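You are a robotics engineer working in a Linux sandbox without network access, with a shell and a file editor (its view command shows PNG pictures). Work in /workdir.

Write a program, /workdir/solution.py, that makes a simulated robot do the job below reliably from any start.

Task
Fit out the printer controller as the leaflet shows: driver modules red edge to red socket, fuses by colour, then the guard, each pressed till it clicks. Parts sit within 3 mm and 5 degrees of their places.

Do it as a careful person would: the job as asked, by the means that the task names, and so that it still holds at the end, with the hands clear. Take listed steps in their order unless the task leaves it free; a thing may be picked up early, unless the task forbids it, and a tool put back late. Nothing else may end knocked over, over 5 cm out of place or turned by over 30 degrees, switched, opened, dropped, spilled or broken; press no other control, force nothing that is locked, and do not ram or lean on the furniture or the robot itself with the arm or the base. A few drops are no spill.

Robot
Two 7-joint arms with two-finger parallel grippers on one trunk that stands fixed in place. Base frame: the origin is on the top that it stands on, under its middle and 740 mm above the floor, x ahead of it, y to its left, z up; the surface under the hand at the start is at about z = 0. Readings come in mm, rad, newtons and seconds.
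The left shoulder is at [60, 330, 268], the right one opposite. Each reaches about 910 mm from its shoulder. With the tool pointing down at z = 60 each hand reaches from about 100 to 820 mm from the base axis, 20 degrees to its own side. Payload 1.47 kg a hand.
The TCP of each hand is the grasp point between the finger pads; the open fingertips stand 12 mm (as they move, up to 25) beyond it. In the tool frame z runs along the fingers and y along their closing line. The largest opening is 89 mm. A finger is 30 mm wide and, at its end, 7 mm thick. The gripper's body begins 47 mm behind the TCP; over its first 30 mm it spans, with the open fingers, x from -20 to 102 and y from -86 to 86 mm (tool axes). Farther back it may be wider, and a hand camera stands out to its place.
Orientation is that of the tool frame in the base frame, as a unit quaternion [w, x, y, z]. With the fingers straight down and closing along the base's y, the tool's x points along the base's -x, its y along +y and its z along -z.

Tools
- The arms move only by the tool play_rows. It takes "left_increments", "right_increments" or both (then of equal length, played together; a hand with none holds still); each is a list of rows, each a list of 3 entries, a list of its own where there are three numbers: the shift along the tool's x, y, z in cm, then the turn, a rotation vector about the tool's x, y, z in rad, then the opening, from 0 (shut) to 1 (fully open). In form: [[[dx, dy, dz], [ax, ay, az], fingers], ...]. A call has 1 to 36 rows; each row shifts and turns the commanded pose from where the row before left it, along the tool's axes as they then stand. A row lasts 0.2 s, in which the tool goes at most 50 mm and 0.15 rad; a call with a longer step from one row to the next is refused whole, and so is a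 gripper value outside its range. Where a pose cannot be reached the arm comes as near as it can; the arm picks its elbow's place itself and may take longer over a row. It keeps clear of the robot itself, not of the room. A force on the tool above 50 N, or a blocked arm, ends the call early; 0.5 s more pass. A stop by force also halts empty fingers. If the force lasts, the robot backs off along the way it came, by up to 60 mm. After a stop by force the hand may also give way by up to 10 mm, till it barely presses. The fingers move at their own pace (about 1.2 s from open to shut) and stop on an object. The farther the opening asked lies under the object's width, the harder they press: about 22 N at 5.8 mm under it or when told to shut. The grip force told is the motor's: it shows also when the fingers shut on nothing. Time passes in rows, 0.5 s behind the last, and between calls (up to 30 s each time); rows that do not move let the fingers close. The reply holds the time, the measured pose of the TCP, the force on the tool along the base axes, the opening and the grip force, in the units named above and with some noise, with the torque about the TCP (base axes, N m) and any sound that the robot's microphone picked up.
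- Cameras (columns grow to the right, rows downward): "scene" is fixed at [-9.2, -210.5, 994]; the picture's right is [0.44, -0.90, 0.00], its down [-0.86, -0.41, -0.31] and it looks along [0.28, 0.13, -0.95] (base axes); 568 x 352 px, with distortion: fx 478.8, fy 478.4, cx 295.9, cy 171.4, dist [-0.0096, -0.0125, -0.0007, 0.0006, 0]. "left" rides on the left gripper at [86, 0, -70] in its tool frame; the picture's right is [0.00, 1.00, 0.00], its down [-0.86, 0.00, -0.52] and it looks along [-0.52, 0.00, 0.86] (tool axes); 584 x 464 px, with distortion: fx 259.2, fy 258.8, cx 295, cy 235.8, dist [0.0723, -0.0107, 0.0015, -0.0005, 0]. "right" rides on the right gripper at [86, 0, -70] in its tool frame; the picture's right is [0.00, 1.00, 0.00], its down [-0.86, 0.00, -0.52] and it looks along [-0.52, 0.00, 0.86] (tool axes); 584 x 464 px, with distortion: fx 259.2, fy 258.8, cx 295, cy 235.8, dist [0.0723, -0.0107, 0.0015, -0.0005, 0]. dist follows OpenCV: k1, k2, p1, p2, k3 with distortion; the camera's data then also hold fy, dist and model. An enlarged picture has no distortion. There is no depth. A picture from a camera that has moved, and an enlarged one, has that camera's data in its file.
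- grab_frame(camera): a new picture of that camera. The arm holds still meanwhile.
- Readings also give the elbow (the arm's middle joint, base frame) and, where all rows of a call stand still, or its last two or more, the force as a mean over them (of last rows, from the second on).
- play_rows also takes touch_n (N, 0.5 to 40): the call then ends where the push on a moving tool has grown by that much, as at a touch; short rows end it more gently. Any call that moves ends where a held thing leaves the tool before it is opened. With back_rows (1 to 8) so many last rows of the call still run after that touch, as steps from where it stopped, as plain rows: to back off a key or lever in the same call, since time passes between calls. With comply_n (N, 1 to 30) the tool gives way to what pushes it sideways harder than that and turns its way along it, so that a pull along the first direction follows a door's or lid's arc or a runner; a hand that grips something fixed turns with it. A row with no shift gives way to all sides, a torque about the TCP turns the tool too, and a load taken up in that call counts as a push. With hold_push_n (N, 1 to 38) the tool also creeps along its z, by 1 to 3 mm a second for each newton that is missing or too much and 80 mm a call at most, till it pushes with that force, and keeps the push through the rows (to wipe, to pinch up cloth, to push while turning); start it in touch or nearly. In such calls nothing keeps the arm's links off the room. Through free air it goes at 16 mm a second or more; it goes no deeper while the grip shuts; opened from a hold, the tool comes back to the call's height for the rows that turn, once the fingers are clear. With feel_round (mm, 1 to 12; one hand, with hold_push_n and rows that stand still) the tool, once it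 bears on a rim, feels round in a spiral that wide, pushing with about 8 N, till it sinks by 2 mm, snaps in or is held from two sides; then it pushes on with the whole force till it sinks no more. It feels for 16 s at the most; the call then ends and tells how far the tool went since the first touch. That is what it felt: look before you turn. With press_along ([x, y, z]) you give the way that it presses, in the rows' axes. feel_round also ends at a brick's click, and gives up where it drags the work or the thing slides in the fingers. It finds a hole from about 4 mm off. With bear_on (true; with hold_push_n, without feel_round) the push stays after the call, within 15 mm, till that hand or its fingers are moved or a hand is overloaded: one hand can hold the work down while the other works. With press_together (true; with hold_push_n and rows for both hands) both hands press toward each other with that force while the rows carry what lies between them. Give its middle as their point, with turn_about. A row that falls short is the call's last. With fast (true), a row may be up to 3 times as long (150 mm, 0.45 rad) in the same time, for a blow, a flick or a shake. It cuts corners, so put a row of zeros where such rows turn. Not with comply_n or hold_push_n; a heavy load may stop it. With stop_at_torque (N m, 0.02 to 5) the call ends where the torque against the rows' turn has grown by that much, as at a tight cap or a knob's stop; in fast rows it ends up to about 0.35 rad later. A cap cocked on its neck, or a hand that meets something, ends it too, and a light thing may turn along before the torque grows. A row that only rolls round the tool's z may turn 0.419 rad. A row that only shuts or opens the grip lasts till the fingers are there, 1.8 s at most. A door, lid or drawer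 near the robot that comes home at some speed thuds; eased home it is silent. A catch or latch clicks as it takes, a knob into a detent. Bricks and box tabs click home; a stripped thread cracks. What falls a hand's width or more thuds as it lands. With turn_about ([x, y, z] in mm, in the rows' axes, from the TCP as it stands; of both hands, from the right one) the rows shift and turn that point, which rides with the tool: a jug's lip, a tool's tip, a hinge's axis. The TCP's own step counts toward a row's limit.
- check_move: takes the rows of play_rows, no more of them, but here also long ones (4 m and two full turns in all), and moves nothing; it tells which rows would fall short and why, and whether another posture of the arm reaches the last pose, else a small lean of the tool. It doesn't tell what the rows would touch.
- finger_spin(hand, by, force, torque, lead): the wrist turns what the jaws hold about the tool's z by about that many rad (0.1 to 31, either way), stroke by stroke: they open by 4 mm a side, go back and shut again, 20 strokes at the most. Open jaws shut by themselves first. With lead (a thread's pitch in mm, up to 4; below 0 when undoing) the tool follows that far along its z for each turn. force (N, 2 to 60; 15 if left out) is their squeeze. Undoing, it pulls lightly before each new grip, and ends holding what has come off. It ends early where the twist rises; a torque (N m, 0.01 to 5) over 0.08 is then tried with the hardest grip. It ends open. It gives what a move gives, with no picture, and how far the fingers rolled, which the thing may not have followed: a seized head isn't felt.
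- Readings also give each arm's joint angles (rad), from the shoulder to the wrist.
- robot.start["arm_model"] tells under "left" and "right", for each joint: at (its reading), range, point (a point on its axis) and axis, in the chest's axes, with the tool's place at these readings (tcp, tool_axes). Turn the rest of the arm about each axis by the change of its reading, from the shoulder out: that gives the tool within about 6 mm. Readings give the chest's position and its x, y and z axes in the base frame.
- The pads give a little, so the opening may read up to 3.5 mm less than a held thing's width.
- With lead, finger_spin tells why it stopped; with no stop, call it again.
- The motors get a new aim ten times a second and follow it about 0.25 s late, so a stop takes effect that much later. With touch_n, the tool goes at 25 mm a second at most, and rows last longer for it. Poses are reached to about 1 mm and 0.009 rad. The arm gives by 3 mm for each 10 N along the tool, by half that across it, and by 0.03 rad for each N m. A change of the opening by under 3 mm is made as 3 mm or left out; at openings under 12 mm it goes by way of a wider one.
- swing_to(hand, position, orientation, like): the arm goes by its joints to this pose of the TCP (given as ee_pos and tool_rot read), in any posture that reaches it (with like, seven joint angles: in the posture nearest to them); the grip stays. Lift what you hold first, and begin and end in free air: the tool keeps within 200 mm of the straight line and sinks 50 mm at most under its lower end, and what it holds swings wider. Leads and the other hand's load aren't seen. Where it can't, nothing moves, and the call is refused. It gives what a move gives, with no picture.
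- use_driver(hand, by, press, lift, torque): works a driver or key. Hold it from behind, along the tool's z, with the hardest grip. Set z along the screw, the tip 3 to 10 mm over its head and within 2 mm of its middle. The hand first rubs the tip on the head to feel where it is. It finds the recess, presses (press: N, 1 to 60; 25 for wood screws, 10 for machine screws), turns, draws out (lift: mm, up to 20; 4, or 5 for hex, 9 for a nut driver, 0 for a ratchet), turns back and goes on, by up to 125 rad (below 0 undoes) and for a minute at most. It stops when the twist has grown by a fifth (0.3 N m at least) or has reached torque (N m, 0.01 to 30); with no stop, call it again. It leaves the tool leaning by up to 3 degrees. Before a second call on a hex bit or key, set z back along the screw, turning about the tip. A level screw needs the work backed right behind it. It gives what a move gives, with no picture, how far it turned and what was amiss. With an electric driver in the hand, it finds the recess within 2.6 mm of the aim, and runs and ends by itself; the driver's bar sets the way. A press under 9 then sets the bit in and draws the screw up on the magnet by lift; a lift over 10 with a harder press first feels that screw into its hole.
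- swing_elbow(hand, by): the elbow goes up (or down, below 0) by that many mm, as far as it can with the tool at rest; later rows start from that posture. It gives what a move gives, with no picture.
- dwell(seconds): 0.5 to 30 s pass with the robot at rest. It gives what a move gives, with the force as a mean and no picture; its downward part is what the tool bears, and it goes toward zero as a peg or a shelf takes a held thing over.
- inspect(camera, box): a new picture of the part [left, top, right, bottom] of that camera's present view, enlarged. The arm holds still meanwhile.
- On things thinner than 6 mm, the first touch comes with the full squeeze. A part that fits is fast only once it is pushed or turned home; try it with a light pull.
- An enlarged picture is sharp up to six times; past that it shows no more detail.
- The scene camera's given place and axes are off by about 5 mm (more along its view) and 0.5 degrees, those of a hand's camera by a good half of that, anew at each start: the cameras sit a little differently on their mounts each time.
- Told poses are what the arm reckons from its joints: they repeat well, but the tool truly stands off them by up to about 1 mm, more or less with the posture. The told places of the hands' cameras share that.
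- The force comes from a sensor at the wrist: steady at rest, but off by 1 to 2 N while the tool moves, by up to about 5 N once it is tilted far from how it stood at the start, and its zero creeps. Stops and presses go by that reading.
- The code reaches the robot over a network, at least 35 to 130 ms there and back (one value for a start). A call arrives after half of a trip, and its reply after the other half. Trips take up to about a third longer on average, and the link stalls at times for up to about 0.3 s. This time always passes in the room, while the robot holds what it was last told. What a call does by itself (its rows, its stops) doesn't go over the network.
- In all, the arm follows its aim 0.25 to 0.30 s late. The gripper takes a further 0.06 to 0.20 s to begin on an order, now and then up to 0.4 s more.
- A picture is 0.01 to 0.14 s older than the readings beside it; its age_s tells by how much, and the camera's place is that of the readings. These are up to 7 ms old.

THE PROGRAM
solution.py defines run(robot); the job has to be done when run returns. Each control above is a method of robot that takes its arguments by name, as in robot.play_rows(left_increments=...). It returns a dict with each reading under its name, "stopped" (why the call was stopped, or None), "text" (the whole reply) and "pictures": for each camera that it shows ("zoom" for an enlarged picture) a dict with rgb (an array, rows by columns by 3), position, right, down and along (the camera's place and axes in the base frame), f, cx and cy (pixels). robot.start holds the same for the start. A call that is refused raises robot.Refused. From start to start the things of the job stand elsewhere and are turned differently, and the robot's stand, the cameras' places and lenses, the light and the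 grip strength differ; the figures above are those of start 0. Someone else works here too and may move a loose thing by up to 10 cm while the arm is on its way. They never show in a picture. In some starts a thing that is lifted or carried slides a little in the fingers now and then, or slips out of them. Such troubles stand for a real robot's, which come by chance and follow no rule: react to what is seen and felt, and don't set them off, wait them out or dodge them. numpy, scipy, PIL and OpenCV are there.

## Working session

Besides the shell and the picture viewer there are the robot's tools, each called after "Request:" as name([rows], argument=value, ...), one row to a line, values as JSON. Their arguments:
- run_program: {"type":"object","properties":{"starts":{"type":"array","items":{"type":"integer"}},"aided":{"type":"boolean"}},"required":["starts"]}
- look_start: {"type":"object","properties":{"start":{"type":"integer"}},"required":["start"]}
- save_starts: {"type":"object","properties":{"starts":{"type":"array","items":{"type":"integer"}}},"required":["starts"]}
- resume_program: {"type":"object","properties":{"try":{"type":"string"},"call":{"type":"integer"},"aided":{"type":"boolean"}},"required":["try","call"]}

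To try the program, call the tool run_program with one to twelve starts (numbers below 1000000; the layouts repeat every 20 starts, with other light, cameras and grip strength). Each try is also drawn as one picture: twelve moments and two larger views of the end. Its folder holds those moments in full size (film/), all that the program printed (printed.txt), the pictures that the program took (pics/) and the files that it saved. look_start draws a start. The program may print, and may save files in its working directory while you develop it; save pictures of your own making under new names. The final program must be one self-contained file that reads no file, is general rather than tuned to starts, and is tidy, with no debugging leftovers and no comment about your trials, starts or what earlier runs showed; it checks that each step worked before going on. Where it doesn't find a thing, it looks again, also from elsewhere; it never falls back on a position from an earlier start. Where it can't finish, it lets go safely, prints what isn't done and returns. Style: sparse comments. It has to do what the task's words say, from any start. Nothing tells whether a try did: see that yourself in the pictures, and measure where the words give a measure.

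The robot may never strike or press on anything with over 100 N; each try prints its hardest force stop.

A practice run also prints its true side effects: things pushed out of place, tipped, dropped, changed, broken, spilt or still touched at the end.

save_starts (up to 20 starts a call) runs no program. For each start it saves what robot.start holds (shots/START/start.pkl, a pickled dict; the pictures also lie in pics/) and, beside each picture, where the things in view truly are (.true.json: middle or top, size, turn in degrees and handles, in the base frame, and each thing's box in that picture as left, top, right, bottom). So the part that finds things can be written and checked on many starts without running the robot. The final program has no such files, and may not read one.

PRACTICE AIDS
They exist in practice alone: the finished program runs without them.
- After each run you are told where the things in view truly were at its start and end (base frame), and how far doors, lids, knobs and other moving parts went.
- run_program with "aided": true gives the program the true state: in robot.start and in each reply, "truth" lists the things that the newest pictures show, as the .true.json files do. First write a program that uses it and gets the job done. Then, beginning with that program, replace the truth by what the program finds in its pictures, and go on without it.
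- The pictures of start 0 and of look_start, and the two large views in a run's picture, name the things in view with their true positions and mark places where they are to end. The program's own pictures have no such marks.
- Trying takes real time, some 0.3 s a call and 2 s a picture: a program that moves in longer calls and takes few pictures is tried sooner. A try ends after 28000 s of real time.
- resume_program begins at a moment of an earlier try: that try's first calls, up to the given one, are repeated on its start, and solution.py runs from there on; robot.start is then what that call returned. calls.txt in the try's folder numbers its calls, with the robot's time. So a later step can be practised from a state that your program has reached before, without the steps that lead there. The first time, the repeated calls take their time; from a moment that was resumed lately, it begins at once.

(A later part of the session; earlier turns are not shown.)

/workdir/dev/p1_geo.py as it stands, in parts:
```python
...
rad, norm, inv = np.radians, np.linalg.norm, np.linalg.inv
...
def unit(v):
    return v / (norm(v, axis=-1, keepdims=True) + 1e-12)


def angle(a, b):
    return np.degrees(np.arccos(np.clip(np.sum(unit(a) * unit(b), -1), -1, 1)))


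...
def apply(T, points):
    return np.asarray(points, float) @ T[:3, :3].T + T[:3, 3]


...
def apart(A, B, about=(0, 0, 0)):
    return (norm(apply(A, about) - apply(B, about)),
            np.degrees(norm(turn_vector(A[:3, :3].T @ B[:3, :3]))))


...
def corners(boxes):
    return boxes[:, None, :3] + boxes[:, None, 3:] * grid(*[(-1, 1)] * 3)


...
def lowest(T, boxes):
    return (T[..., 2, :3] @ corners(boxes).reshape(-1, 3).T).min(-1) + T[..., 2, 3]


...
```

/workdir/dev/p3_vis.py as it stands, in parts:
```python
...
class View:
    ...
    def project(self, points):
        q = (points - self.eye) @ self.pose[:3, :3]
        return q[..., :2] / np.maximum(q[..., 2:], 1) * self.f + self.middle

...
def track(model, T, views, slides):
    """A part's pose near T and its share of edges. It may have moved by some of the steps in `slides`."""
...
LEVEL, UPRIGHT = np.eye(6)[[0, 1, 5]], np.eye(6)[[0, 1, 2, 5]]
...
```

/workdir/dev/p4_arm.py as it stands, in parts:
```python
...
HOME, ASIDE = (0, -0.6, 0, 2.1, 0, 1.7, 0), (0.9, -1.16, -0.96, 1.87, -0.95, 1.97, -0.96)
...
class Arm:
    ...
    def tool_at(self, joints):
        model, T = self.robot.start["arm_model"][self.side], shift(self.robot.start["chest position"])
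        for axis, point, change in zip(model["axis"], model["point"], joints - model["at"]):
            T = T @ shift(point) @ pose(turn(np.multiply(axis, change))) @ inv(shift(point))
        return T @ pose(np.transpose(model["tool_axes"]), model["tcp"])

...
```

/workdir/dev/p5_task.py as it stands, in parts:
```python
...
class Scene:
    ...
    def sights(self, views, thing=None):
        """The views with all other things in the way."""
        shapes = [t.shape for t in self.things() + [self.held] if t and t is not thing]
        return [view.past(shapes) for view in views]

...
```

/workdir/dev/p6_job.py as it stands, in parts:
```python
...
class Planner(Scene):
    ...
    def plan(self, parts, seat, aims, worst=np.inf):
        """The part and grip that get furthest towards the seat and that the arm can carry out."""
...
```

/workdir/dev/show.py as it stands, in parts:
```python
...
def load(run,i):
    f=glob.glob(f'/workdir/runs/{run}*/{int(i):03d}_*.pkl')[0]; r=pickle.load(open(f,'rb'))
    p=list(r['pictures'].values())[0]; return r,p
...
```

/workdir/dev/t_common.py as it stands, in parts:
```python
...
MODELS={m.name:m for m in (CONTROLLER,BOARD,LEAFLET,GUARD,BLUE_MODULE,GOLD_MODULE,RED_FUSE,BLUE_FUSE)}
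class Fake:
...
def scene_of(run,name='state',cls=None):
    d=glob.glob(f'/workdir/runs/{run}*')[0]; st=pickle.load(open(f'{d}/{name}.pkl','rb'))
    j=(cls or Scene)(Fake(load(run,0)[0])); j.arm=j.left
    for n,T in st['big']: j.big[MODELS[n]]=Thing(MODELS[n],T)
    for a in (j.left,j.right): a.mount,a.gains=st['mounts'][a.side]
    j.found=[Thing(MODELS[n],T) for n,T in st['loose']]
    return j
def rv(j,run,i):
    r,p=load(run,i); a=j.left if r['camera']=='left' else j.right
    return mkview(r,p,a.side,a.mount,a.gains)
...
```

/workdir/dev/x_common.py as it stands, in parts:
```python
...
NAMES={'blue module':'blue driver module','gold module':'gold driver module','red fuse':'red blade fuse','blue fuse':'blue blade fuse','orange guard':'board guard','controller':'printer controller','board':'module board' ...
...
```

```bash
cd /workdir/dev; cat > t_stat3.py <<'E'
from t_common import *
import re,collections
for d in sorted(glob.glob('/workdir/runs/0[34][694]_start*')):
    run=os.path.basename(d)
    if run[:3] not in('036','039','044'): continue
    seen=set(); gaps=[]
    for f in sorted(glob.glob(d+'/plan*.pkl'),key=lambda f:int(re.findall(r'plan(\d+)',f)[0])):
        st=pickle.load(open(f,'rb')); big=[(T,MODELS[n].solid) for n,T in st['big']]
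        for n,T in st['loose']:
            key=tuple(T[:3,3].round(2))
            if key in seen or 'guard' in n: continue
            seen.add(key); m=MODELS[n]
            zs=np.arange(-4,4.01,0.1)
            lo=lowest(T,m.solid)
            if lo<4.5: gaps.append(lo)
    if gaps: print(run,len(gaps),f'{np.mean(gaps):.1f} {np.std(gaps):.1f}',np.round(gaps,1).tolist())
E
python3 t_stat3.py
```

```text
036_start70 37 -0.1 0.4 [0.1, -0.6, -0.1, -0.0, -0.4, 0.1, 0.0, -0.7, 0.0, -0.2, -0.2, -0.2, 0.1, 0.3, 0.9, -0.3, -0.3, -0.5, -0.1, 0.6, -0.8, 0.2, 0.3, 0.2, -0.4, -0.6, 0.2, 0.4, -0.6, -0.3, -0.5, -0.7, -1.5, 0.6, -0.5, 0.1, 0.1]
036_start80 13 0.1 0.2 [0.3, -0.1, 0.4, -0.3, 0.5, 0.0, -0.0, 0.1, 0.3, -0.1, 0.2, 0.2, -0.0]
036_start81 14 0.1 0.4 [-0.2, -0.1, 0.2, -0.4, 0.8, -0.2, 0.5, -0.2, -0.4, 0.5, 0.2, 0.1, 0.0, 0.0]
036_start84 11 0.6 0.3 [0.6, 0.5, 0.3, 0.8, 0.3, 0.3, 0.6, 0.6, 0.9, 0.6, 1.4]
036_start85 7 -0.2 0.3 [-0.0, -0.7, -0.3, -0.1, -0.5, 0.1, 0.1]
036_start87 13 -0.2 0.4 [-0.3, -0.6, -0.3, 0.3, -0.1, 0.2, -1.4, -0.3, 0.1, -0.1, -0.0, 0.1, 0.1]
036_start88 15 0.1 0.3 [0.4, 0.0, 0.0, 0.4, -0.0, 0.5, -0.4, 0.1, -0.1, 0.7, 0.1, 0.4, 0.1, 0.1, -0.0]
036_start90 26 0.3 0.4 [0.1, 0.5, 0.6, 0.2, 0.3, 0.3, 0.3, 0.2, 1.2, -0.4, 0.5, 0.1, -0.1, 0.3, 0.5, 0.6, 0.4, 0.6, -0.2, -0.4, 0.5, 0.9, 0.3, 0.4, 0.6, 0.5]
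036_start91 13 0.1 0.3 [0.3, 0.0, 0.7, 0.1, -0.4, 0.1, -0.1, -0.1, -0.3, 0.3, -0.2, 0.7, 0.4]
036_start96 16 -0.3 0.4 [-0.3, -0.2, -0.1, -1.0, -1.2, -0.5, -0.3, -0.1, -0.1, -0.5, -0.1, -0.6, 0.3, -0.2, -0.1, -0.1]
036_start97 8 -0.7 0.2 [-0.5, -1.3, -0.7, -0.6, -0.7, -0.6, -0.5, -0.8]
036_start98 16 0.0 0.3 [0.3, 0.4, 0.3, 0.0, -0.4, 0.2, -0.5, -0.4, -0.2, 0.4, 0.4, 0.0, -0.3, 0.2, -0.1, 0.1]
039_start102 13 -0.2 0.2 [-0.1, -0.2, -0.5, -0.7, -0.3, -0.2, -0.2, -0.3, 0.4, -0.0, -0.3, -0.2, -0.1]
039_start103 6 -0.4 0.2 [-0.5, -0.4, -0.7, -0.4, -0.4, 0.0]
039_start106 13 -0.0 0.3 [0.5, 0.2, -0.2, -0.2, 0.3, -0.3, -0.5, -0.2, -0.1, 0.4, -0.4, 0.1, 0.4]
039_start108 12 -0.6 0.3 [-0.1, -0.2, -0.9, -0.9, -0.4, -0.8, -0.8, -0.8, -0.4, -0.9, -0.6, -0.6]
039_start109 9 -0.1 0.3 [0.3, -0.0, -0.1, 0.2, 0.2, -0.1, -0.3, -0.5, -0.4]
039_start112 16 -0.4 0.3 [-0.5, -0.2, -0.9, -0.5, -0.6, -0.3, -0.5, -0.2, -0.4, -0.3, -0.3, -0.1, -0.3, -0.8, 0.1, -0.1]
039_start113 7 0.3 0.4 [0.6, 0.5, 0.5, -0.3, -0.2, 0.3, 0.9]
039_start114 19 -0.1 0.3 [0.0, 0.2, -0.5, -0.3, -0.0, -0.4, 0.4, 0.0, -0.3, -0.1, -0.4, -0.2, 0.4, 0.0, -0.1, -0.1, 0.1, -0.1, -0.6]
039_start115 9 -0.1 0.2 [-0.7, 0.1, 0.0, -0.2, 0.2, -0.3, -0.2, 0.1, -0.0]
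039_start118 10 -0.3 0.3 [-0.3, -0.7, -0.3, -0.4, -0.8, -0.1, -0.0, -0.1, -0.2, -0.7]
039_start119 10 -0.1 0.2 [-0.2, -0.6, 0.0, -0.1, 0.3, -0.1, -0.1, -0.2, -0.1, 0.1]
044_start120 6 0.2 0.4 [0.5, 0.3, -0.5, 0.2, 0.1, 0.5]
044_start121 33 0.6 0.8 [0.5, -0.3, 0.2, 0.2, 0.6, -0.0, 0.0, 0.6, -0.2, 0.1, 0.7, 0.5, 0.2, 0.8, 0.2, 0.1, 0.3, 0.3, 1.0, 0.2, 0.5, 1.7, 0.7, 0.4, 0.5, 0.1, 2.7, 2.9, 2.8, 0.3, -0.8, -0.2, 0.9]
044_start124 24 -0.4 0.2 [-0.4, -0.4, -0.4, -0.2, -0.6, -0.2, -0.2, -0.7, -0.4, -0.4, -0.5, -0.4, -0.1, -0.5, -0.6, -0.1, -0.4, -0.5, -0.4, -0.5, -0.1, -0.7, -0.7, -0.4]
044_start125 7 -0.0 0.2 [-0.2, 0.4, -0.3, 0.2, 0.0, -0.2, -0.2]
044_start127 13 0.1 0.2 [0.4, -0.4, 0.2, 0.2, 0.2, 0.2, 0.2, 0.0, -0.1, -0.1, 0.1, 0.2, 0.2]
044_start130 14 0.3 0.3 [-0.1, -0.2, 0.0, 0.5, 0.5, 0.4, -0.1, 0.6, 0.5, 0.4, 0.2, 0.4, -0.0, 0.5]
044_start131 14 -0.2 0.4 [0.2, -0.1, -0.3, 0.2, -0.5, -0.7, -0.0, -0.2, -0.4, -0.0, -1.1, 0.3, 0.1, -0.2]
044_start132 25 -0.5 0.3 [-1.3, -1.0, -0.5, -0.6, -0.4, -0.6, -0.7, -0.4, -0.4, -0.6, -0.5, -0.5, -0.4, -0.5, -0.3, 0.0, -0.1, -0.3, -0.1, -1.3, -0.7, -0.4, -0.5, -0.2, 0.1]
044_start135 11 -0.1 0.2 [0.4, -0.3, -0.2, -0.1, -0.5, -0.1, -0.4, 0.1, -0.0, -0.3, -0.1]
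044_start136 14 0.0 0.3 [0.3, 0.6, -0.2, -0.1, -0.4, -0.0, -0.5, -0.0, 0.1, 0.2, -0.0, 0.3, 0.2, -0.1]
044_start137 8 0.2 0.1 [0.3, 0.1, 0.3, 0.2, 0.1, -0.0, 0.3, 0.4]
044_start139 15 -0.0 0.4 [0.1, 0.3, -0.7, 1.0, 0.3, -0.1, 0.3, -0.1, -0.6, -0.2, -0.4, -0.3, 0.1, 0.2, 0.1]
```

```bash
cd /workdir; sed -n '1382,1540p' runs/044_start121/log.txt | cut -c1-170 | grep -v -E "^[<>] (use|check_held z)"
```

```text
< plan 2s blue fuse at [327. 181.   4.] tilt 86 -> stand axis 0 w 19.2 open 28.2 lean 41 twist 87 hold at [ 9.  0. 26.] phi 45
> pick z#228
[1120] l 19  t=2060.9 p=[334.1, 191.5, 83.3] w=28.5/0 F=[-1.3, 1.6, -0.3] el=562 q=[-0.2, -0.0, 0.3, 2.6, 0.7, 1.1, 0.6]  
[1121] l 8 {'touch_n': 5} t=2063.1 p=[334.1, 191.8, 54.3] w=28.5/0 F=[-1.2, 1.6, 0.1] el=556 q=[-0.2, 0.1, 0.3, 2.6, 0.8, 1.0, 0.5]  
   track blue fuse 0.64 d=[ 1.22  2.45 -0.15] 1.5deg zoom#228
[1123] l 6 {'touch_n': 4} t=2065.2 p=[334.8, 194.6, 38.9] w=28.5/0 F=[-1.6, 1.2, -0.5] el=552 q=[-0.2, 0.1, 0.3, 2.6, 0.8, 0.9, 0.5]  
[1124] l 16 {'touch_n': 3.5} t=2068.6 p=[335.0, 195.0, 28.6] w=28.5/0 F=[-1.2, 1.6, 0.2] el=548 q=[-0.2, 0.2, 0.3, 2.6, 0.8, 0.9, 0.5] stopped in row 14 (left hand): the 
[1125] l 4  t=2070.4 p=[335.1, 195.1, 28.8] w=18.6/23 F=[-1.3, 1.4, 0.6] el=548 q=[-0.2, 0.2, 0.3, 2.6, 0.8, 0.9, 0.5]  
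[1126] l 7  t=2072.4 p=[335.0, 194.5, 53.7] w=18.6/23 F=[-1.5, 1.6, -0.3] el=556 q=[-0.2, 0.1, 0.3, 2.6, 0.8, 1.0, 0.5]  
[1127] l 5  t=2073.9 p=[334.9, 194.7, 73.7] w=18.6/23 F=[-1.3, 1.5, -0.5] el=560 q=[-0.2, 0.0, 0.3, 2.6, 0.8, 1.0, 0.6]  
   track blue fuse 0.52 d=[ 0.01  0.02 -0.09] 0.3deg zoom#229
< check_held 1s G [ 8.5  0.2 26.2] turned 0.4
< pick 15s 
< take 42s 
> deliver z#230
[1131] l 19  t=2080.4 p=[277.2, 115.5, 82.9] w=18.6/23 F=[-1.5, 1.6, 0.3] el=564 q=[-1.9, 0.3, 3.1, 2.9, -1.4, 0.8, 2.4]  
[1132] l 6 {'touch_n': 5} t=2082.1 p=[277.4, 115.8, 66.2] w=18.6/23 F=[-1.6, 1.5, 0.4] el=565 q=[-1.8, 0.2, 2.9, 2.9, -1.5, 0.8, 2.6]  
> stand_fuse z#230
> line_up z#230
   track blue fuse 0.87 d=[-0.92 -0.08  1.07] 5.1deg zoom#230
< check_held 0s G [ 8.7  0.2 24.9] turned 5.5
   refit board 0.91 d=[ 0.14 -0.1   0.  ] 0.0deg zoom#230
[1134] l 8 {'touch_n': 4} t=2084.5 p=[277.7, 114.9, 45.8] w=18.6/23 F=[-1.7, 1.2, 1.1] el=563 q=[-1.6, 0.1, 2.8, 2.9, -1.6, 0.9, 2.8] stopped in row 7 (left hand): the fo
!!! TROUBLE in line_up: the left arm was stopped: stopped in row 7 (left hand): the force on the tool changed by as much as was asked; the commanded pose now lies on the 
> recover z#231
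[1135] l 7  t=2086.5 p=[278.2, 115.7, 70.8] w=18.6/22 F=[-1.4, 1.4, 0.3] el=564 q=[-1.5, 0.2, 2.7, 2.9, -1.5, 0.9, 2.6]  
[1136] l 6  t=2088.2 p=[277.9, 115.4, 100.9] w=18.6/23 F=[-1.6, 1.5, 0.3] el=556 q=[-1.4, 0.4, 2.6, 3.0, -1.4, 1.0, 2.5]  
[1138] l 27  t=2094.3 p=[271.0, 0.7, 330.1] w=18.6/22 F=[-0.7, 1.3, -0.2] el=477 q=[-0.6, 0.9, 2.1, 2.0, -0.7, 1.7, -1.4]  
   locate controller 0.67 93 [ 228. -152.   39.] zoom#232
   locate leaflet 0.87 72 [386. -90.   0.] zoom#232
   locate board 0.92 93 [248.  85.   9.] zoom#232
   track blue fuse 0.80 d=[-0.12 -0.01 -1.58] 7.8deg zoom#233
< check_held 6s G [ 8.6  0.2 26.3] turned 2.3
< recover 23s 
> deliver z#234
[1144] l 4  t=2104.9 p=[270.2, 0.9, 401.0] w=18.2/23 F=[-0.6, 1.2, -0.2] el=497 q=[-0.6, 0.8, 2.2, 1.8, -0.6, 1.8, -1.5]  
[1146] l 27  t=2111.1 p=[279.2, 117.0, 83.5] w=18.6/23 F=[-1.5, 1.5, 0.3] el=557 q=[-1.5, 0.4, 2.6, 2.9, -1.4, 0.9, 2.4]  
[1147] l 6 {'touch_n': 5} t=2112.9 p=[277.9, 115.8, 67.3] w=18.2/22 F=[-1.7, 1.2, 0.3] el=562 q=[-1.5, 0.3, 2.6, 2.9, -1.5, 0.8, 2.5]  
> stand_fuse z#234
> line_up z#234
   track blue fuse 0.80 d=[0.1  0.01 0.01] 0.3deg zoom#234
< check_held 0s G [ 8.6  0.2 26.3] turned 2.3
   refit board 0.86 d=[-0.12 -0.03  0.  ] 0.2deg zoom#234
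[1149] l 7 {'touch_n': 4} t=2115.2 p=[277.4, 115.7, 48.2] w=18.6/23 F=[-1.7, 1.6, 0.4] el=564 q=[-1.4, 0.2, 2.5, 2.9, -1.6, 0.8, 2.6]  
   track blue fuse 0.80 d=[0.11 0.01 0.01] 0.4deg zoom#235
< check_held 0s G [ 8.6  0.2 26.3] turned 2.3
   refit board 0.87 d=[0.15 0.07 0.  ] 0.1deg zoom#235
< line_up 4s miss [ 0.13  0.3  -9.35] 0.4deg
   height 9.35
[1151] l 12 {'touch_n': 3.5} t=2117.4 p=[277.5, 115.3, 42.8] w=18.2/22 F=[-1.6, 1.3, 1.0] el=564 q=[-1.4, 0.1, 2.5, 2.9, -1.6, 0.8, 2.6] stopped in row 7 (left hand): the
   height 3.95
   height 3.95
[1152] l 4  t=2118.8 p=[277.3, 115.4, 45.3] w=18.6/23 F=[-1.4, 1.7, 0.4] el=564 q=[-1.4, 0.1, 2.5, 2.9, -1.6, 0.8, 2.6]  
[1153] l 3 {'touch_n': 4} t=2119.9 p=[277.5, 115.3, 47.0] w=18.6/22 F=[-1.7, 1.5, 0.1] el=564 q=[-1.4, 0.2, 2.5, 2.9, -1.6, 0.8, 2.6]  
[1154] l 6  t=2121.7 p=[277.4, 115.4, 47.2] w=18.6/23 F=[-1.6, 1.5, 0.4] el=564 q=[-1.4, 0.2, 2.5, 2.9, -1.6, 0.8, 2.6]  
[1155] l 6  t=2123.5 p=[277.6, 116.1, 47.4] w=18.2/22 F=[-1.7, 1.4, 0.3] el=564 q=[-1.4, 0.2, 2.5, 2.9, -1.6, 0.8, 2.6]  
   height 10.05
[1156] l 13 {'touch_n': 3.5} t=2125.5 p=[277.6, 115.4, 42.8] w=18.6/22 F=[-1.8, 1.1, 1.2] el=564 q=[-1.4, 0.1, 2.5, 2.9, -1.6, 0.8, 2.6] stopped in row 7 (left hand): the
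[1157] l 3  t=2126.7 p=[277.6, 115.6, 42.8] w=18.6/22 F=[-1.6, 1.2, 1.4] el=564 q=[-1.4, 0.1, 2.5, 2.9, -1.6, 0.8, 2.6]  
[1158] l 3  t=2127.9 p=[277.6, 116.1, 43.3] w=18.6/23 F=[-1.7, 1.5, 0.3] el=564 q=[-1.4, 0.1, 2.5, 2.9, -1.6, 0.8, 2.6]  
   height 5.95
[1159] l 4  t=2129.2 p=[277.7, 116.1, 46.1] w=18.6/22 F=[-1.4, 1.3, 0.3] el=564 q=[-1.4, 0.2, 2.5, 2.9, -1.6, 0.8, 2.6]  
[1160] l 3 {'touch_n': 4} t=2130.4 p=[278.3, 115.3, 47.1] w=18.6/23 F=[-1.9, 1.2, 0.4] el=564 q=[-1.4, 0.2, 2.5, 2.9, -1.6, 0.8, 2.6]  
[1161] l 6  t=2132.2 p=[277.8, 115.8, 46.8] w=18.6/23 F=[-1.5, 1.5, 0.3] el=564 q=[-1.4, 0.2, 2.5, 2.9, -1.6, 0.8, 2.6]  
[1162] l 6  t=2133.9 p=[278.4, 116.8, 46.4] w=18.6/22 F=[-1.8, 1.3, 0.4] el=564 q=[-1.4, 0.2, 2.5, 2.9, -1.6, 0.8, 2.6]  
[1163] l 6  t=2135.7 p=[278.3, 116.5, 46.7] w=18.6/23 F=[-1.4, 1.5, 0.3] el=564 q=[-1.4, 0.2, 2.5, 2.9, -1.6, 0.8, 2.6]  
[1164] l 6  t=2137.5 p=[278.7, 115.8, 46.7] w=18.6/23 F=[-1.4, 1.3, 0.3] el=564 q=[-1.4, 0.2, 2.5, 2.9, -1.6, 0.8, 2.6]  
[1165] l 6  t=2139.2 p=[277.9, 116.1, 47.1] w=18.6/22 F=[-1.6, 1.4, 0.3] el=564 q=[-1.4, 0.2, 2.5, 2.9, -1.6, 0.8, 2.6]  
   height 9.75
[1166] l 13 {'touch_n': 3.5} t=2141.3 p=[278.6, 115.5, 42.8] w=18.6/23 F=[-1.7, 1.0, 1.3] el=564 q=[-1.4, 0.1, 2.5, 2.9, -1.6, 0.8, 2.6] stopped in row 8 (left hand): the
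[1167] l 3  t=2142.5 p=[278.6, 115.7, 42.7] w=18.6/22 F=[-1.7, 1.3, 1.3] el=564 q=[-1.4, 0.1, 2.5, 2.9, -1.6, 0.8, 2.6]  
[1168] l 3  t=2143.7 p=[278.2, 116.1, 43.4] w=18.6/23 F=[-1.6, 1.3, 0.4] el=564 q=[-1.4, 0.1, 2.5, 2.9, -1.6, 0.8, 2.6]  
   height 6.05
[1169] l 4  t=2145.1 p=[278.4, 116.0, 46.3] w=18.6/23 F=[-1.7, 1.3, 0.3] el=564 q=[-1.4, 0.2, 2.5, 2.9, -1.6, 0.8, 2.6]  
[1170] l 3 {'touch_n': 4} t=2146.2 p=[277.0, 116.0, 47.0] w=18.6/23 F=[-1.4, 1.4, 0.1] el=564 q=[-1.4, 0.2, 2.5, 2.9, -1.6, 0.8, 2.6]  
   height 9.65
[1171] l 13 {'touch_n': 3.5} t=2148.3 p=[276.6, 115.5, 42.9] w=18.6/23 F=[-1.4, 1.1, 1.1] el=564 q=[-1.4, 0.1, 2.5, 2.9, -1.6, 0.8, 2.6] stopped in row 8 (left hand): the
[1172] l 3  t=2149.5 p=[276.5, 115.6, 42.8] w=18.6/23 F=[-1.4, 1.2, 1.2] el=564 q=[-1.4, 0.1, 2.5, 2.9, -1.6, 0.8, 2.6]  
[1173] l 3  t=2150.6 p=[276.4, 115.4, 43.7] w=18.6/23 F=[-1.7, 1.6, 0.3] el=564 q=[-1.4, 0.1, 2.5, 2.9, -1.6, 0.8, 2.6]  
   height 6.35
[1174] l 4  t=2152.0 p=[276.7, 115.4, 46.1] w=18.6/23 F=[-1.5, 1.5, 0.2] el=564 q=[-1.4, 0.2, 2.5, 2.9, -1.6, 0.8, 2.6]  
[1175] l 3 {'touch_n': 4} t=2153.2 p=[278.5, 116.4, 46.1] w=18.6/23 F=[-1.5, 1.3, 0.3] el=564 q=[-1.4, 0.2, 2.5, 2.9, -1.6, 0.8, 2.6]  
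[1176] l 6  t=2154.9 p=[278.9, 115.8, 46.6] w=18.6/23 F=[-1.6, 1.2, 0.4] el=564 q=[-1.4, 0.2, 2.5, 2.9, -1.6, 0.8, 2.6]  
[1177] l 6  t=2156.7 p=[278.8, 115.8, 46.5] w=18.6/23 F=[-1.7, 1.0, 0.4] el=564 q=[-1.4, 0.2, 2.5, 2.9, -1.6, 0.8, 2.6]  
[1178] l 6  t=2158.5 p=[279.1, 116.5, 46.4] w=18.6/23 F=[-1.6, 1.3, 0.7] el=564 q=[-1.4, 0.2, 2.4, 2.9, -1.6, 0.8, 2.6]  
   height 8.98
[1179] l 12 {'touch_n': 3.5} t=2160.3 p=[279.3, 116.4, 42.6] w=18.6/23 F=[-1.8, 0.9, 1.1] el=564 q=[-1.4, 0.1, 2.4, 2.9, -1.6, 0.8, 2.6] stopped in row 6 (left hand): the
   height 5.25
[1180] l 4  t=2161.7 p=[279.1, 116.7, 45.1] w=18.6/22 F=[-1.8, 1.2, 0.6] el=564 q=[-1.4, 0.2, 2.4, 2.9, -1.6, 0.8, 2.6]  
[1181] l 3 {'touch_n': 4} t=2162.8 p=[276.1, 116.4, 46.5] w=18.6/23 F=[-1.7, 1.3, 0.6] el=564 q=[-1.3, 0.2, 2.5, 2.9, -1.6, 0.8, 2.6]  
[1182] l 6  t=2164.6 p=[275.6, 115.3, 46.5] w=18.6/23 F=[-1.7, 1.5, 0.5] el=564 q=[-1.3, 0.2, 2.4, 2.9, -1.6, 0.8, 2.6]  
[1183] l 6  t=2166.4 p=[276.3, 116.4, 47.0] w=18.6/23 F=[-1.8, 1.4, 0.5] el=564 q=[-1.3, 0.2, 2.4, 2.9, -1.6, 0.8, 2.6]  
[1184] l 6  t=2168.1 p=[276.2, 116.0, 46.9] w=18.6/23 F=[-1.7, 1.5, 0.4] el=564 q=[-1.3, 0.2, 2.4, 2.9, -1.6, 0.8, 2.6]  
   height 9.48
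[1185] l 12 {'touch_n': 3.5} t=2170.1 p=[276.0, 115.3, 42.5] w=18.6/23 F=[-1.7, 1.2, 1.2] el=564 q=[-1.3, 0.1, 2.4, 2.9, -1.6, 0.8, 2.6] stopped in row 7 (left hand): the
[1186] l 3  t=2171.3 p=[276.0, 115.4, 42.5] w=18.6/23 F=[-1.6, 1.3, 1.2] el=564 q=[-1.3, 0.1, 2.4, 2.9, -1.6, 0.8, 2.6]  
[1187] l 3  t=2172.5 p=[276.0, 115.4, 42.5] w=18.6/23 F=[-1.7, 1.6, 1.3] el=564 q=[-1.3, 0.1, 2.4, 2.9, -1.6, 0.8, 2.6]  
[1188] l 3  t=2173.6 p=[275.9, 115.5, 43.6] w=18.6/23 F=[-1.6, 1.2, 0.4] el=564 q=[-1.3, 0.1, 2.4, 2.9, -1.6, 0.8, 2.6]  
   height 6.18
[1189] l 4  t=2175.0 p=[276.1, 115.2, 46.2] w=18.6/23 F=[-1.6, 1.2, 0.4] el=564 q=[-1.3, 0.2, 2.4, 2.9, -1.6, 0.8, 2.6]  
[1190] l 3 {'touch_n': 4} t=2176.2 p=[278.6, 116.1, 47.1] w=18.6/23 F=[-2.1, 1.4, 0.2] el=564 q=[-1.3, 0.2, 2.4, 2.9, -1.6, 0.8, 2.6]  
[1191] l 6  t=2177.9 p=[280.1, 115.7, 48.7] w=18.6/23 F=[-2.3, 2.3, 6.8] el=563 q=[-1.3, 0.2, 2.4, 2.9, -1.6, 0.8, 2.6]  
[1192] l 6  t=2179.7 p=[279.8, 115.9, 48.8] w=18.6/23 F=[-1.9, 2.1, 5.5] el=563 q=[-1.3, 0.2, 2.4, 2.9, -1.6, 0.8, 2.6]  
[1193] l 6  t=2181.5 p=[279.6, 116.1, 48.7] w=18.6/23 F=[-1.7, 2.4, 6.5] el=563 q=[-1.3, 0.2, 2.4, 2.9, -1.6, 0.8, 2.6]  
   height 11.46
[1194] l 14 {'touch_n': 3.5} t=2182.6 p=[279.7, 115.6, 48.6] w=18.6/22 F=[-1.7, 1.2, 1.2] el=563 q=[-1.3, 0.2, 2.4, 2.9, -1.6, 0.8, 2.6] stopped in row 3 (left hand): the
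   height 11.40
[1195] l 4  t=2183.9 p=[279.5, 116.9, 51.5] w=18.6/22 F=[-1.8, 1.2, 0.4] el=563 q=[-1.3, 0.2, 2.4, 2.9, -1.6, 0.8, 2.6]  
[1196] l 4 {'touch_n': 4} t=2185.1 p=[276.9, 115.9, 48.9] w=18.6/23 F=[-1.6, 1.5, 0.7] el=563 q=[-1.3, 0.2, 2.4, 2.9, -1.6, 0.8, 2.6] stopped in row 3 (left hand): the fo
!!! TROUBLE in stand_fuse: the left arm was stopped: stopped in row 3 (left hand): the force on the tool changed by as much as was asked; the commanded pose now lies on t
> recover z#236
[1197] l 7  t=2187.0 p=[276.5, 116.1, 74.1] w=18.6/22 F=[-1.6, 1.4, 0.2] el=556 q=[-1.3, 0.4, 2.4, 2.9, -1.5, 0.9, 2.5]  
[1198] l 6  t=2188.8 p=[276.6, 116.7, 104.1] w=18.6/22 F=[-1.5, 1.2, 0.4] el=542 q=[-1.4, 0.5, 2.5, 3.0, -1.4, 1.0, 2.3]  
[1200] l 27  t=2194.8 p=[269.7, 0.2, 329.3] w=18.6/22 F=[-0.9, 1.0, 0.0] el=461 q=[-0.5, 1.0, 2.2, 2.0, -0.8, 1.8, -1.4]  
   locate controller 0.68 97 [ 228. -151.   39.] zoom#237
   locate leaflet 0.87 72 [386. -90.   0.] zoom#237
   locate board 0.89 93 [249.  85.   9.] zoom#237
   track blue fuse 0.68 d=[-0.09 -0.   -0.07] 0.4deg zoom#238
< check_held 5s G [ 9.5  0.2 25.1] turned 2.3
< recover 22s 
> deliver z#239
[1206] l 4  t=2205.4 p=[269.3, 0.0, 400.0] w=18.6/23 F=[-0.9, 0.9, -0.1] el=485 q=[-0.5, 0.8, 2.2, 1.8, -0.7, 1.9, -1.4]  
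[1208] l 27  t=2211.5 p=[283.3, 56.9, 82.9] w=18.6/22 F=[-1.7, 1.2, 0.4] el=563 q=[-1.1, 0.2, 2.3, 2.7, -1.4, 0.8, 2.4]  
[1209] l 6 {'touch_n': 5} t=2213.3 p=[283.8, 56.6, 66.4] w=18.6/22 F=[-1.5, 1.3, 0.7] el=563 q=[-1.1, 0.1, 2.3, 2.7, -1.4, 0.8, 2.5]  
> stand_fuse z#239
> line_up z#239
   track blue fuse 0.85 d=[ 1.59 -0.44 -1.87] 9.5deg zoom#239
< check_held 0s G [ 9.1  0.8 27.3] turned 11.8
   refit board 0.88 d=[ 0.22 -0.08  0.  ] 0.1deg zoom#239
!!! TROUBLE in line_up: the blue fuse has turned in the fingers z#239
> recover z#240
[1211] l 7  t=2215.5 p=[283.3, 56.4, 91.3] w=18.6/23 F=[-1.4, 1.3, 0.5] el=563 q=[-1.2, 0.2, 2.4, 2.8, -1.3, 0.9, 2.4]  
[1212] l 6  t=2217.2 p=[283.7, 56.2, 120.7] w=18.6/22 F=[-1.5, 1.0, 0.5] el=558 q=[-1.2, 0.3, 2.4, 2.8, -1.3, 1.0, 2.3]  
[1214] l 27  t=2223.3 p=[269.8, -0.0, 329.2] w=18.6/23 F=[-1.0, 1.0, 0.0] el=461 q=[-0.5, 1.0, 2.2, 2.0, -0.8, 1.7, -1.4]  
   locate controller 0.67 99 [ 227. -152.   39.] zoom#241
   locate leaflet 0.88 72 [385. -90.   0.] zoom#241
   locate board 0.87 93 [248.  85.   9.] zoom#241
   track blue fuse 0.88 d=[0.07 0.   1.56] 8.0deg zoom#242
< check_held 7s G [ 9.3  0.5 25.9] turned 3.8
< recover 24s 
> deliver z#243
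[1220] l 4  t=2233.8 p=[269.8, -0.4, 400.1] w=18.6/22 F=[-0.9, 0.8, 0.1] el=485 q=[-0.5, 0.8, 2.2, 1.8, -0.7, 1.9, -1.4]  
[1222] l 27  t=2235.2 p=[270.5, 12.5, 363.8] w=9.1/0 F=[-1.1, 0.8, 0.3] el=487 q=[-0.6, 0.8, 2.2, 2.0, -0.7, 1.8, -1.1] stopped in row 4 (left hand): the held thing left 
!!! TROUBLE in deliver: the left arm was stopped: stopped in row 4 (left hand): the held thing left the tool; the commanded pose is now the measured one z#242
[1223] l 4  t=2236.8 p=[270.6, 12.6, 363.8] w=14.1/0 F=[-1.1, 0.9, 0.3] el=487 q=[-0.6, 0.8, 2.2, 2.0, -0.7, 1.8, -1.1]  
```

```bash
cd /workdir/dev; cat > t_sw.py <<'E'
from t_common import *
st=pickle.load(open(sorted(glob.glob('/workdir/shots/*/start.pkl'))[0],'rb'))
a=Arm(Fake(st),'left')
print(st['arm_model']['left']['range'])
for q in ([-0.6, 0.8, 2.2, 1.8, -0.6, 1.8, -1.5],):
    for j in np.linspace(q,HOME,6):
        T=a.tool_at(j); print(j.round(2),T[:3,3].round(),round(angle(T[:3,2],-Z)))
E
python3 t_sw.py; cd ..; grep -h "like" runs/0{36,39,44}_start*/log.txt | grep " l 0" | sed -E 's/.*t=/t=/' | cut -c1-160 | head -60
```

```text
[[-3.05433, 3.05433], [-2.02458, 2.05949], [-3.05433, 3.05433], [-0.05236, 3.15905], [-3.05433, 3.05433], [-1.65806, 3.10669], [-3.05433, 3.05433]]
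[-0.6  0.8  2.2  1.8 -0.6  1.8 -1.5] [267.   3. 396.] 3
[-0.48  0.52  1.76  1.86 -0.48  1.78 -1.2 ] [291.  26. 282.] 21
[-0.36  0.24  1.32  1.92 -0.36  1.76 -0.9 ] [330.  98. 240.] 34
[-0.24 -0.04  0.88  1.98 -0.24  1.74 -0.6 ] [361. 182. 265.] 35
[-0.12 -0.32  0.44  2.04 -0.12  1.72 -0.3 ] [363. 260. 327.] 24
[ 0.  -0.6  0.   2.1  0.   1.7  0. ] [336. 330. 390.] 3
t=161.1 p=[556.3, 183.2, 414.7] w=88.9/0 F=[0.7, -0.4, 0.8] el=557 q=[1.1, 0.1, -1.3, 1.6, -2.3, -1.0, 1.0]  
t=162.7 p=[673.6, 257.7, 544.7] w=88.9/0 F=[0.5, 0.1, 1.4] el=562 q=[0.9, -0.0, -1.0, 1.7, -1.7, -0.3, 0.7]  
t=164.2 p=[658.3, 420.5, 567.4] w=88.9/0 F=[0.0, 0.6, 0.9] el=563 q=[0.5, -0.2, -0.6, 1.9, -1.1, 0.3, 0.5]  
t=165.7 p=[528.1, 453.2, 468.5] w=88.9/0 F=[-0.6, 0.4, 0.4] el=556 q=[0.3, -0.4, -0.3, 2.0, -0.6, 1.0, 0.2]  
t=167.2 p=[335.4, 329.9, 389.8] w=88.9/0 F=[-0.3, -0.1, 0.1] el=539 q=[0.0, -0.6, 0.0, 2.1, -0.0, 1.7, 0.0]  
t=311.6 p=[360.6, 8.5, 330.2] w=88.9/0 F=[-0.5, -0.4, 0.3] el=552 q=[2.0, 0.2, -1.4, 1.7, 0.3, 1.7, -0.1]  
t=313.0 p=[395.1, 102.0, 313.7] w=88.9/0 F=[0.1, 0.0, -0.2] el=561 q=[1.5, 0.0, -1.1, 1.8, 0.3, 1.7, -0.1]  
t=314.3 p=[397.3, 188.9, 334.4] w=88.9/0 F=[0.4, -0.2, -0.1] el=564 q=[1.0, -0.2, -0.7, 1.9, 0.2, 1.7, -0.1]  
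t=315.6 p=[374.0, 267.3, 366.9] w=88.9/0 F=[0.2, -0.2, 0.1] el=558 q=[0.5, -0.4, -0.3, 2.0, 0.1, 1.7, -0.0]  
t=316.9 p=[335.0, 329.7, 390.3] w=88.9/0 F=[0.0, -0.2, 0.5] el=539 q=[0.0, -0.6, -0.0, 2.1, 0.0, 1.7, -0.0]  
t=566.9 p=[363.7, 302.9, 319.1] w=88.4/0 F=[-0.1, -0.1, -0.3] el=560 q=[-0.3, -0.3, 0.5, 2.1, -0.1, 1.7, -0.2]  
t=568.2 p=[334.8, 330.0, 390.2] w=88.4/0 F=[0.4, -0.3, 0.1] el=539 q=[0.0, -0.6, 0.0, 2.1, 0.0, 1.7, 0.0]  
t=638.5 p=[241.8, -113.2, 353.0] w=88.4/0 F=[0.2, 0.2, -0.1] el=537 q=[0.3, 0.4, 1.3, 1.5, -0.5, 1.8, -1.6]  
t=639.7 p=[324.0, -15.3, 342.5] w=88.4/0 F=[0.1, 0.0, 0.1] el=555 q=[0.2, 0.1, 0.9, 1.6, -0.4, 1.8, -1.2]  
t=641.1 p=[371.9, 107.9, 357.2] w=88.4/0 F=[-0.1, 0.1, -0.5] el=564 q=[0.2, -0.1, 0.6, 1.8, -0.2, 1.7, -0.8]  
t=642.5 p=[372.6, 231.3, 378.8] w=88.4/0 F=[0.0, 0.0, -0.2] el=560 q=[0.1, -0.4, 0.3, 1.9, -0.1, 1.7, -0.4]  
t=644.5 p=[335.6, 329.4, 389.8] w=88.4/0 F=[0.3, -0.3, 0.2] el=539 q=[-0.0, -0.6, 0.0, 2.1, 0.0, 1.7, -0.0]  
t=1427.2 p=[369.5, 274.1, 340.7] w=88.9/0 F=[0.7, -0.4, -0.6] el=561 q=[0.5, -0.3, -0.4, 2.0, 0.1, 1.7, -0.4]  
t=1428.5 p=[335.1, 330.1, 390.0] w=88.9/0 F=[0.6, 0.0, -0.2] el=539 q=[-0.0, -0.6, 0.0, 2.1, 0.0, 1.7, -0.0]  
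t=1629.9 p=[369.2, 273.6, 340.3] w=88.9/0 F=[1.1, -0.6, -0.3] el=560 q=[0.5, -0.3, -0.4, 2.0, 0.1, 1.7, -0.4]  
t=1631.3 p=[335.1, 330.1, 390.2] w=88.9/0 F=[0.6, -0.1, -0.4] el=539 q=[0.0, -0.6, 0.0, 2.1, -0.0, 1.7, 0.0]  
t=447.8 p=[330.2, -91.0, 405.9] w=88.3/0 F=[-0.2, -0.2, 0.3] el=520 q=[-1.0, -0.5, 1.6, 1.3, 0.4, 1.7, 0.8]  
t=449.0 p=[362.1, 13.2, 432.4] w=88.3/0 F=[0.0, -0.3, 0.5] el=532 q=[-0.8, -0.5, 1.2, 1.5, 0.2, 1.7, 0.6]  
t=450.4 p=[370.0, 127.4, 452.4] w=88.3/0 F=[0.0, -0.4, 0.5] el=539 q=[-0.5, -0.5, 0.8, 1.7, 0.2, 1.7, 0.4]  
t=451.7 p=[358.8, 239.0, 441.5] w=88.3/0 F=[0.0, 0.0, 0.4] el=540 q=[-0.2, -0.6, 0.4, 1.9, 0.1, 1.7, 0.2]  
t=453.0 p=[335.1, 330.1, 390.3] w=88.3/0 F=[-0.1, 0.0, 0.4] el=540 q=[0.0, -0.6, 0.0, 2.1, -0.0, 1.7, 0.0]  
t=643.0 p=[543.1, 128.1, 425.9] w=88.8/0 F=[-0.7, -0.5, 0.3] el=554 q=[1.2, 0.2, -1.2, 1.6, -2.2, -1.0, 1.0]  
t=644.6 p=[664.2, 205.6, 563.7] w=88.8/0 F=[-1.1, -2.0, 2.1] el=562 q=[1.0, -0.0, -1.0, 1.7, -1.7, -0.3, 0.7]  
t=646.9 p=[659.9, 385.7, 585.0] w=88.8/0 F=[0.3, -2.1, 2.9] el=564 q=[0.5, -0.2, -0.6, 1.8, -1.1, 0.3, 0.5]  
t=648.5 p=[532.0, 439.3, 477.0] w=88.8/0 F=[0.9, -0.4, 1.5] el=557 q=[0.3, -0.4, -0.3, 2.0, -0.6, 1.0, 0.2]  
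t=650.2 p=[336.4, 329.3, 390.2] w=88.8/0 F=[0.8, 0.5, -0.1] el=540 q=[0.0, -0.6, 0.0, 2.1, 0.0, 1.7, 0.0]  
t=299.8 p=[366.9, 312.4, 322.3] w=88.7/0 F=[-0.5, 0.4, -0.3] el=558 q=[0.5, -0.4, -0.5, 2.1, 0.1, 1.7, -0.4]  
t=301.1 p=[335.1, 330.0, 390.0] w=88.7/0 F=[-0.5, 0.3, 0.3] el=539 q=[-0.0, -0.6, 0.0, 2.1, 0.0, 1.7, -0.0]  
t=604.5 p=[290.1, -26.5, 317.4] w=88.7/0 F=[-0.4, -0.8, 0.1] el=552 q=[-0.3, 0.2, 1.6, 1.7, -0.3, 1.7, -1.0]  
t=606.2 p=[374.1, 156.5, 318.2] w=88.7/0 F=[0.0, -1.2, -0.1] el=563 q=[-0.1, -0.2, 0.8, 1.9, -0.2, 1.7, -0.5]  
t=607.6 p=[368.6, 250.2, 358.9] w=88.7/0 F=[-0.1, -0.6, 0.0] el=558 q=[-0.1, -0.4, 0.4, 2.0, -0.1, 1.7, -0.2]  
t=608.8 p=[335.6, 330.5, 389.7] w=88.7/0 F=[-0.2, -0.2, 0.0] el=539 q=[-0.0, -0.6, 0.0, 2.1, 0.0, 1.7, 0.0]  
t=1268.6 p=[433.7, 270.1, 407.1] w=88.7/0 F=[0.5, -0.1, 0.3] el=549 q=[1.1, -0.4, -0.7, 1.8, -0.3, 1.7, 0.4]  
t=1269.7 p=[406.0, 294.3, 412.6] w=88.7/0 F=[0.5, 0.0, -0.1] el=548 q=[0.8, -0.5, -0.5, 1.9, -0.2, 1.7, 0.3]  
t=1270.7 p=[378.5, 311.6, 413.1] w=88.7/0 F=[0.4, 0.0, 0.0] el=544 q=[0.6, -0.5, -0.4, 2.0, -0.1, 1.7, 0.2]  
t=1271.9 p=[355.1, 322.1, 405.7] w=88.7/0 F=[0.7, -0.2, -0.1] el=543 q=[0.3, -0.6, -0.2, 2.0, -0.1, 1.7, 0.1]  
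t=1273.0 p=[335.5, 330.1, 390.1] w=88.7/0 F=[0.4, 0.0, 0.1] el=539 q=[0.0, -0.6, 0.0, 2.1, 0.0, 1.7, 0.0]  
t=821.6 p=[235.5, -132.4, 362.9] w=88.7/0 F=[-0.2, -0.1, -0.5] el=528 q=[0.4, 0.4, 1.3, 1.4, -0.6, 1.8, -0.9]  
t=823.0 p=[320.0, -32.2, 353.7] w=88.7/0 F=[-0.3, -0.2, -0.3] el=552 q=[0.3, 0.2, 0.9, 1.6, -0.4, 1.8, -0.7]  
t=824.1 p=[372.4, 96.7, 366.9] w=88.7/0 F=[0.1, -0.4, -0.5] el=564 q=[0.1, -0.1, 0.7, 1.7, -0.3, 1.8, -0.5]  
t=826.1 p=[373.7, 225.6, 383.5] w=88.7/0 F=[0.0, 0.1, -0.3] el=561 q=[0.1, -0.3, 0.3, 1.9, -0.1, 1.7, -0.2]  
t=827.2 p=[335.0, 329.3, 390.9] w=88.7/0 F=[0.1, 0.1, 0.0] el=539 q=[-0.0, -0.6, 0.0, 2.1, 0.0, 1.7, 0.0]  
t=1078.6 p=[244.0, -102.9, 415.7] w=88.7/0 F=[-0.1, -0.3, -0.1] el=528 q=[-0.6, -0.5, 1.4, 1.4, 0.4, 1.7, 0.7]  
t=1080.7 p=[308.1, -0.7, 437.9] w=88.7/0 F=[0.0, -0.2, -0.1] el=535 q=[-0.5, -0.5, 1.1, 1.6, 0.3, 1.7, 0.5]  
t=1081.9 p=[342.2, 116.2, 448.1] w=88.7/0 F=[0.0, 0.0, -0.3] el=539 q=[-0.3, -0.6, 0.7, 1.8, 0.2, 1.7, 0.3]  
t=1083.1 p=[350.6, 231.0, 434.4] w=88.7/0 F=[-0.1, -0.2, -0.7] el=540 q=[-0.2, -0.6, 0.4, 1.9, 0.1, 1.7, 0.2]  
t=1084.3 p=[335.1, 329.6, 390.5] w=88.7/0 F=[0.3, -0.2, -0.2] el=539 q=[-0.0, -0.6, 0.0, 2.1, 0.0, 1.7, -0.0]  
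t=1268.3 p=[364.1, 303.2, 319.2] w=88.7/0 F=[0.2, 0.0, -0.4] el=560 q=[-0.3, -0.3, 0.5, 2.1, -0.1, 1.7, -0.2]  
t=1269.6 p=[335.8, 329.4, 390.4] w=88.7/0 F=[-0.1, -0.1, -0.2] el=539 q=[0.0, -0.6, 0.0, 2.1, 0.0, 1.7, 0.0]  
t=375.1 p=[362.9, 300.6, 334.3] w=88.9/0 F=[0.4, 0.1, 0.0] el=558 q=[-0.3, -0.4, 0.5, 2.0, -0.1, 1.7, -0.1]  
t=376.4 p=[335.1, 330.1, 389.1] w=88.9/0 F=[0.5, 0.2, 0.2] el=540 q=[0.0, -0.6, -0.0, 2.1, 0.0, 1.7, 0.0]  
t=879.3 p=[355.2, 309.3, 302.3] w=88.9/0 F=[0.3, 0.3, 0.6] el=562 q=[-0.3, -0.3, 0.5, 2.1, -0.1, 1.7, -0.1]  
t=880.6 p=[335.0, 330.1, 390.0] w=88.5/0 F=[0.1, 0.8, 0.4] el=539 q=[-0.0, -0.6, 0.0, 2.1, 0.0, 1.7, -0.0]  
t=187.1 p=[381.6, 27.4, 417.7] w=88.7/0 F=[0.3, -0.3, -0.3] el=536 q=[2.3, -0.5, -1.3, 1.5, -0.3, 1.7, -1.3]  
t=188.7 p=[397.4, 132.5, 435.7] w=88.7/0 F=[0.1, -0.3, 0.0] el=540 q=[1.7, -0.5, -0.9, 1.7, -0.2, 1.7, -1.0]  
```

```bash
cd /workdir/dev; cat > t_grasp2.py <<'E'
from t_common import *
import re,collections
rows=pickle.load(open('/tmp/rows.pkl','rb'))
k0=int(sys.argv[1]); out=[]
def across(view,point):
    way=unit(point-view.eye); a=unit(np.cross(way,Z))
    return np.array([[*(2*a),0,0,0],[*(2*np.cross(way,a)),0,0,0],[0,0,0,0,0,0.05]])
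for r in [r for r in rows if r[9] and 'guard' not in r[1] and (r[9][0]<0.78 or norm(r[9][1])>1)][k0::2]:
    run,name=r[:2]; z=r[9][2]
    d=f'/workdir/runs/{run}'
    if not os.path.exists(f'{d}/plan{z}.pkl'): continue
    j=scene_of(run,f'plan{z}'); v=rv(j,run,z); rep=load(run,z)[0]
    c=[t for t in j.found if t.model.name==name]
    if not c: continue
    part=min(c,key=lambda t:norm(v.project(t.centre)-v.size/2))
    if norm(v.project(part.centre)-v.size/2)>200: continue
    j.loose=j.found; views=j.sights([v],part); m=part.model
    l=corners(m.bulk).reshape(-1,3); mid=(l.min(0)+l.max(0))/2
    tr=[t for t in rep['truth'] if t['name']==NAMES[name]]
    if not tr: continue
    tc=np.array(min(tr,key=lambda t:norm(apply(part.pose,mid)-t['centre']))['centre'])
    A,sa=track(m,part.pose,views,LEVEL*(2,2,0,0,0,0.05)); B,sb=track(m,part.pose,views,across(v,part.centre))
    e=[apply(T,mid)-tc for T in (part.pose,A,B)]
    el=90-angle(v.eye-part.centre,Z)
    out.append((run,z,name,el,sa,sb,*e,apart(A,part.pose,m.centre)[0],apart(B,part.pose,m.centre)[0]))
pickle.dump(out,open(f'/tmp/g{k0}.pkl','wb'))
E
(OMP_NUM_THREADS=1 python3 t_grasp2.py 0 & OMP_NUM_THREADS=1 python3 t_grasp2.py 1; wait); python3 - <<'E'
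import pickle,numpy as np
n=np.linalg.norm
o=pickle.load(open('/tmp/g0.pkl','rb'))+pickle.load(open('/tmp/g1.pkl','rb'))
o=[x for x in o if n(x[6])<5]
for lo,hi in((0,20),(20,35),(35,50),(50,91)):
    s=[x for x in o if lo<=x[3]<hi]
    if s: print(lo,hi,len(s),'xy err',[round(float(np.sqrt(np.mean([n(x[k][:2])**2 for x in s]))),2) for k in(6,7,8)],'z sd',[round(float(np.std([x[k][2] for x in s])),2) for k in(6,7,8)],'share',np.mean([x[4] for x in s]).round(2),np.mean([x[5] for x in s]).round(2))
for x in sorted(o):
    if max(x[9],x[10])>1.6 or min(x[4],x[5])<0.5: print(x[0],x[1],x[2],f'el {x[3]:.0f} sh {x[4]:.2f} {x[5]:.2f}',x[6].round(1),x[7].round(1),x[8].round(1))
E
```

```text
0 20 1 xy err [0.67, 2.38, 1.03] z sd [0.0, 0.0, 0.0] share 0.74 0.93
20 35 8 xy err [0.69, 2.38, 0.89] z sd [0.35, 0.33, 0.2] share 0.68 0.66
35 50 4 xy err [0.94, 0.89, 0.74] z sd [0.44, 0.4, 0.27] share 0.73 0.78
50 91 54 xy err [0.71, 0.99, 0.94] z sd [0.6, 0.59, 0.51] share 0.76 0.75
036_start70 200 blue fuse el 22 sh 0.46 0.55 [-0.5 -0.2  1. ] [-2.7  0.6  0.9] [-0.9  0.1  0. ]
036_start90 132 red fuse el 23 sh 0.62 0.57 [-0.3 -0.7  1.3] [-1.6 -2.8  1.3] [-0.8 -1.1  0.1]
036_start97 91 blue fuse el 60 sh 0.74 0.68 [ 1.1 -1.8 -0.5] [ 0.8 -0.1 -0.6] [ 0.7 -0.6  0.2]
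039_start113 41 blue module el 16 sh 0.74 0.93 [-0.3  0.6  0.3] [-0.5  2.3  0. ] [-0.5  0.9 -0.6]
044_start121 133 blue fuse el 21 sh 0.69 0.82 [ 0.6 -0.7  1.3] [3.1 0.2 1.1] [ 1.  -0.1  0.3]
044_start121 228 blue fuse el 21 sh 0.72 0.60 [ 0.9 -0.5  1.3] [2.4 2.  1.3] [ 1.  -0.1  0.1]
```

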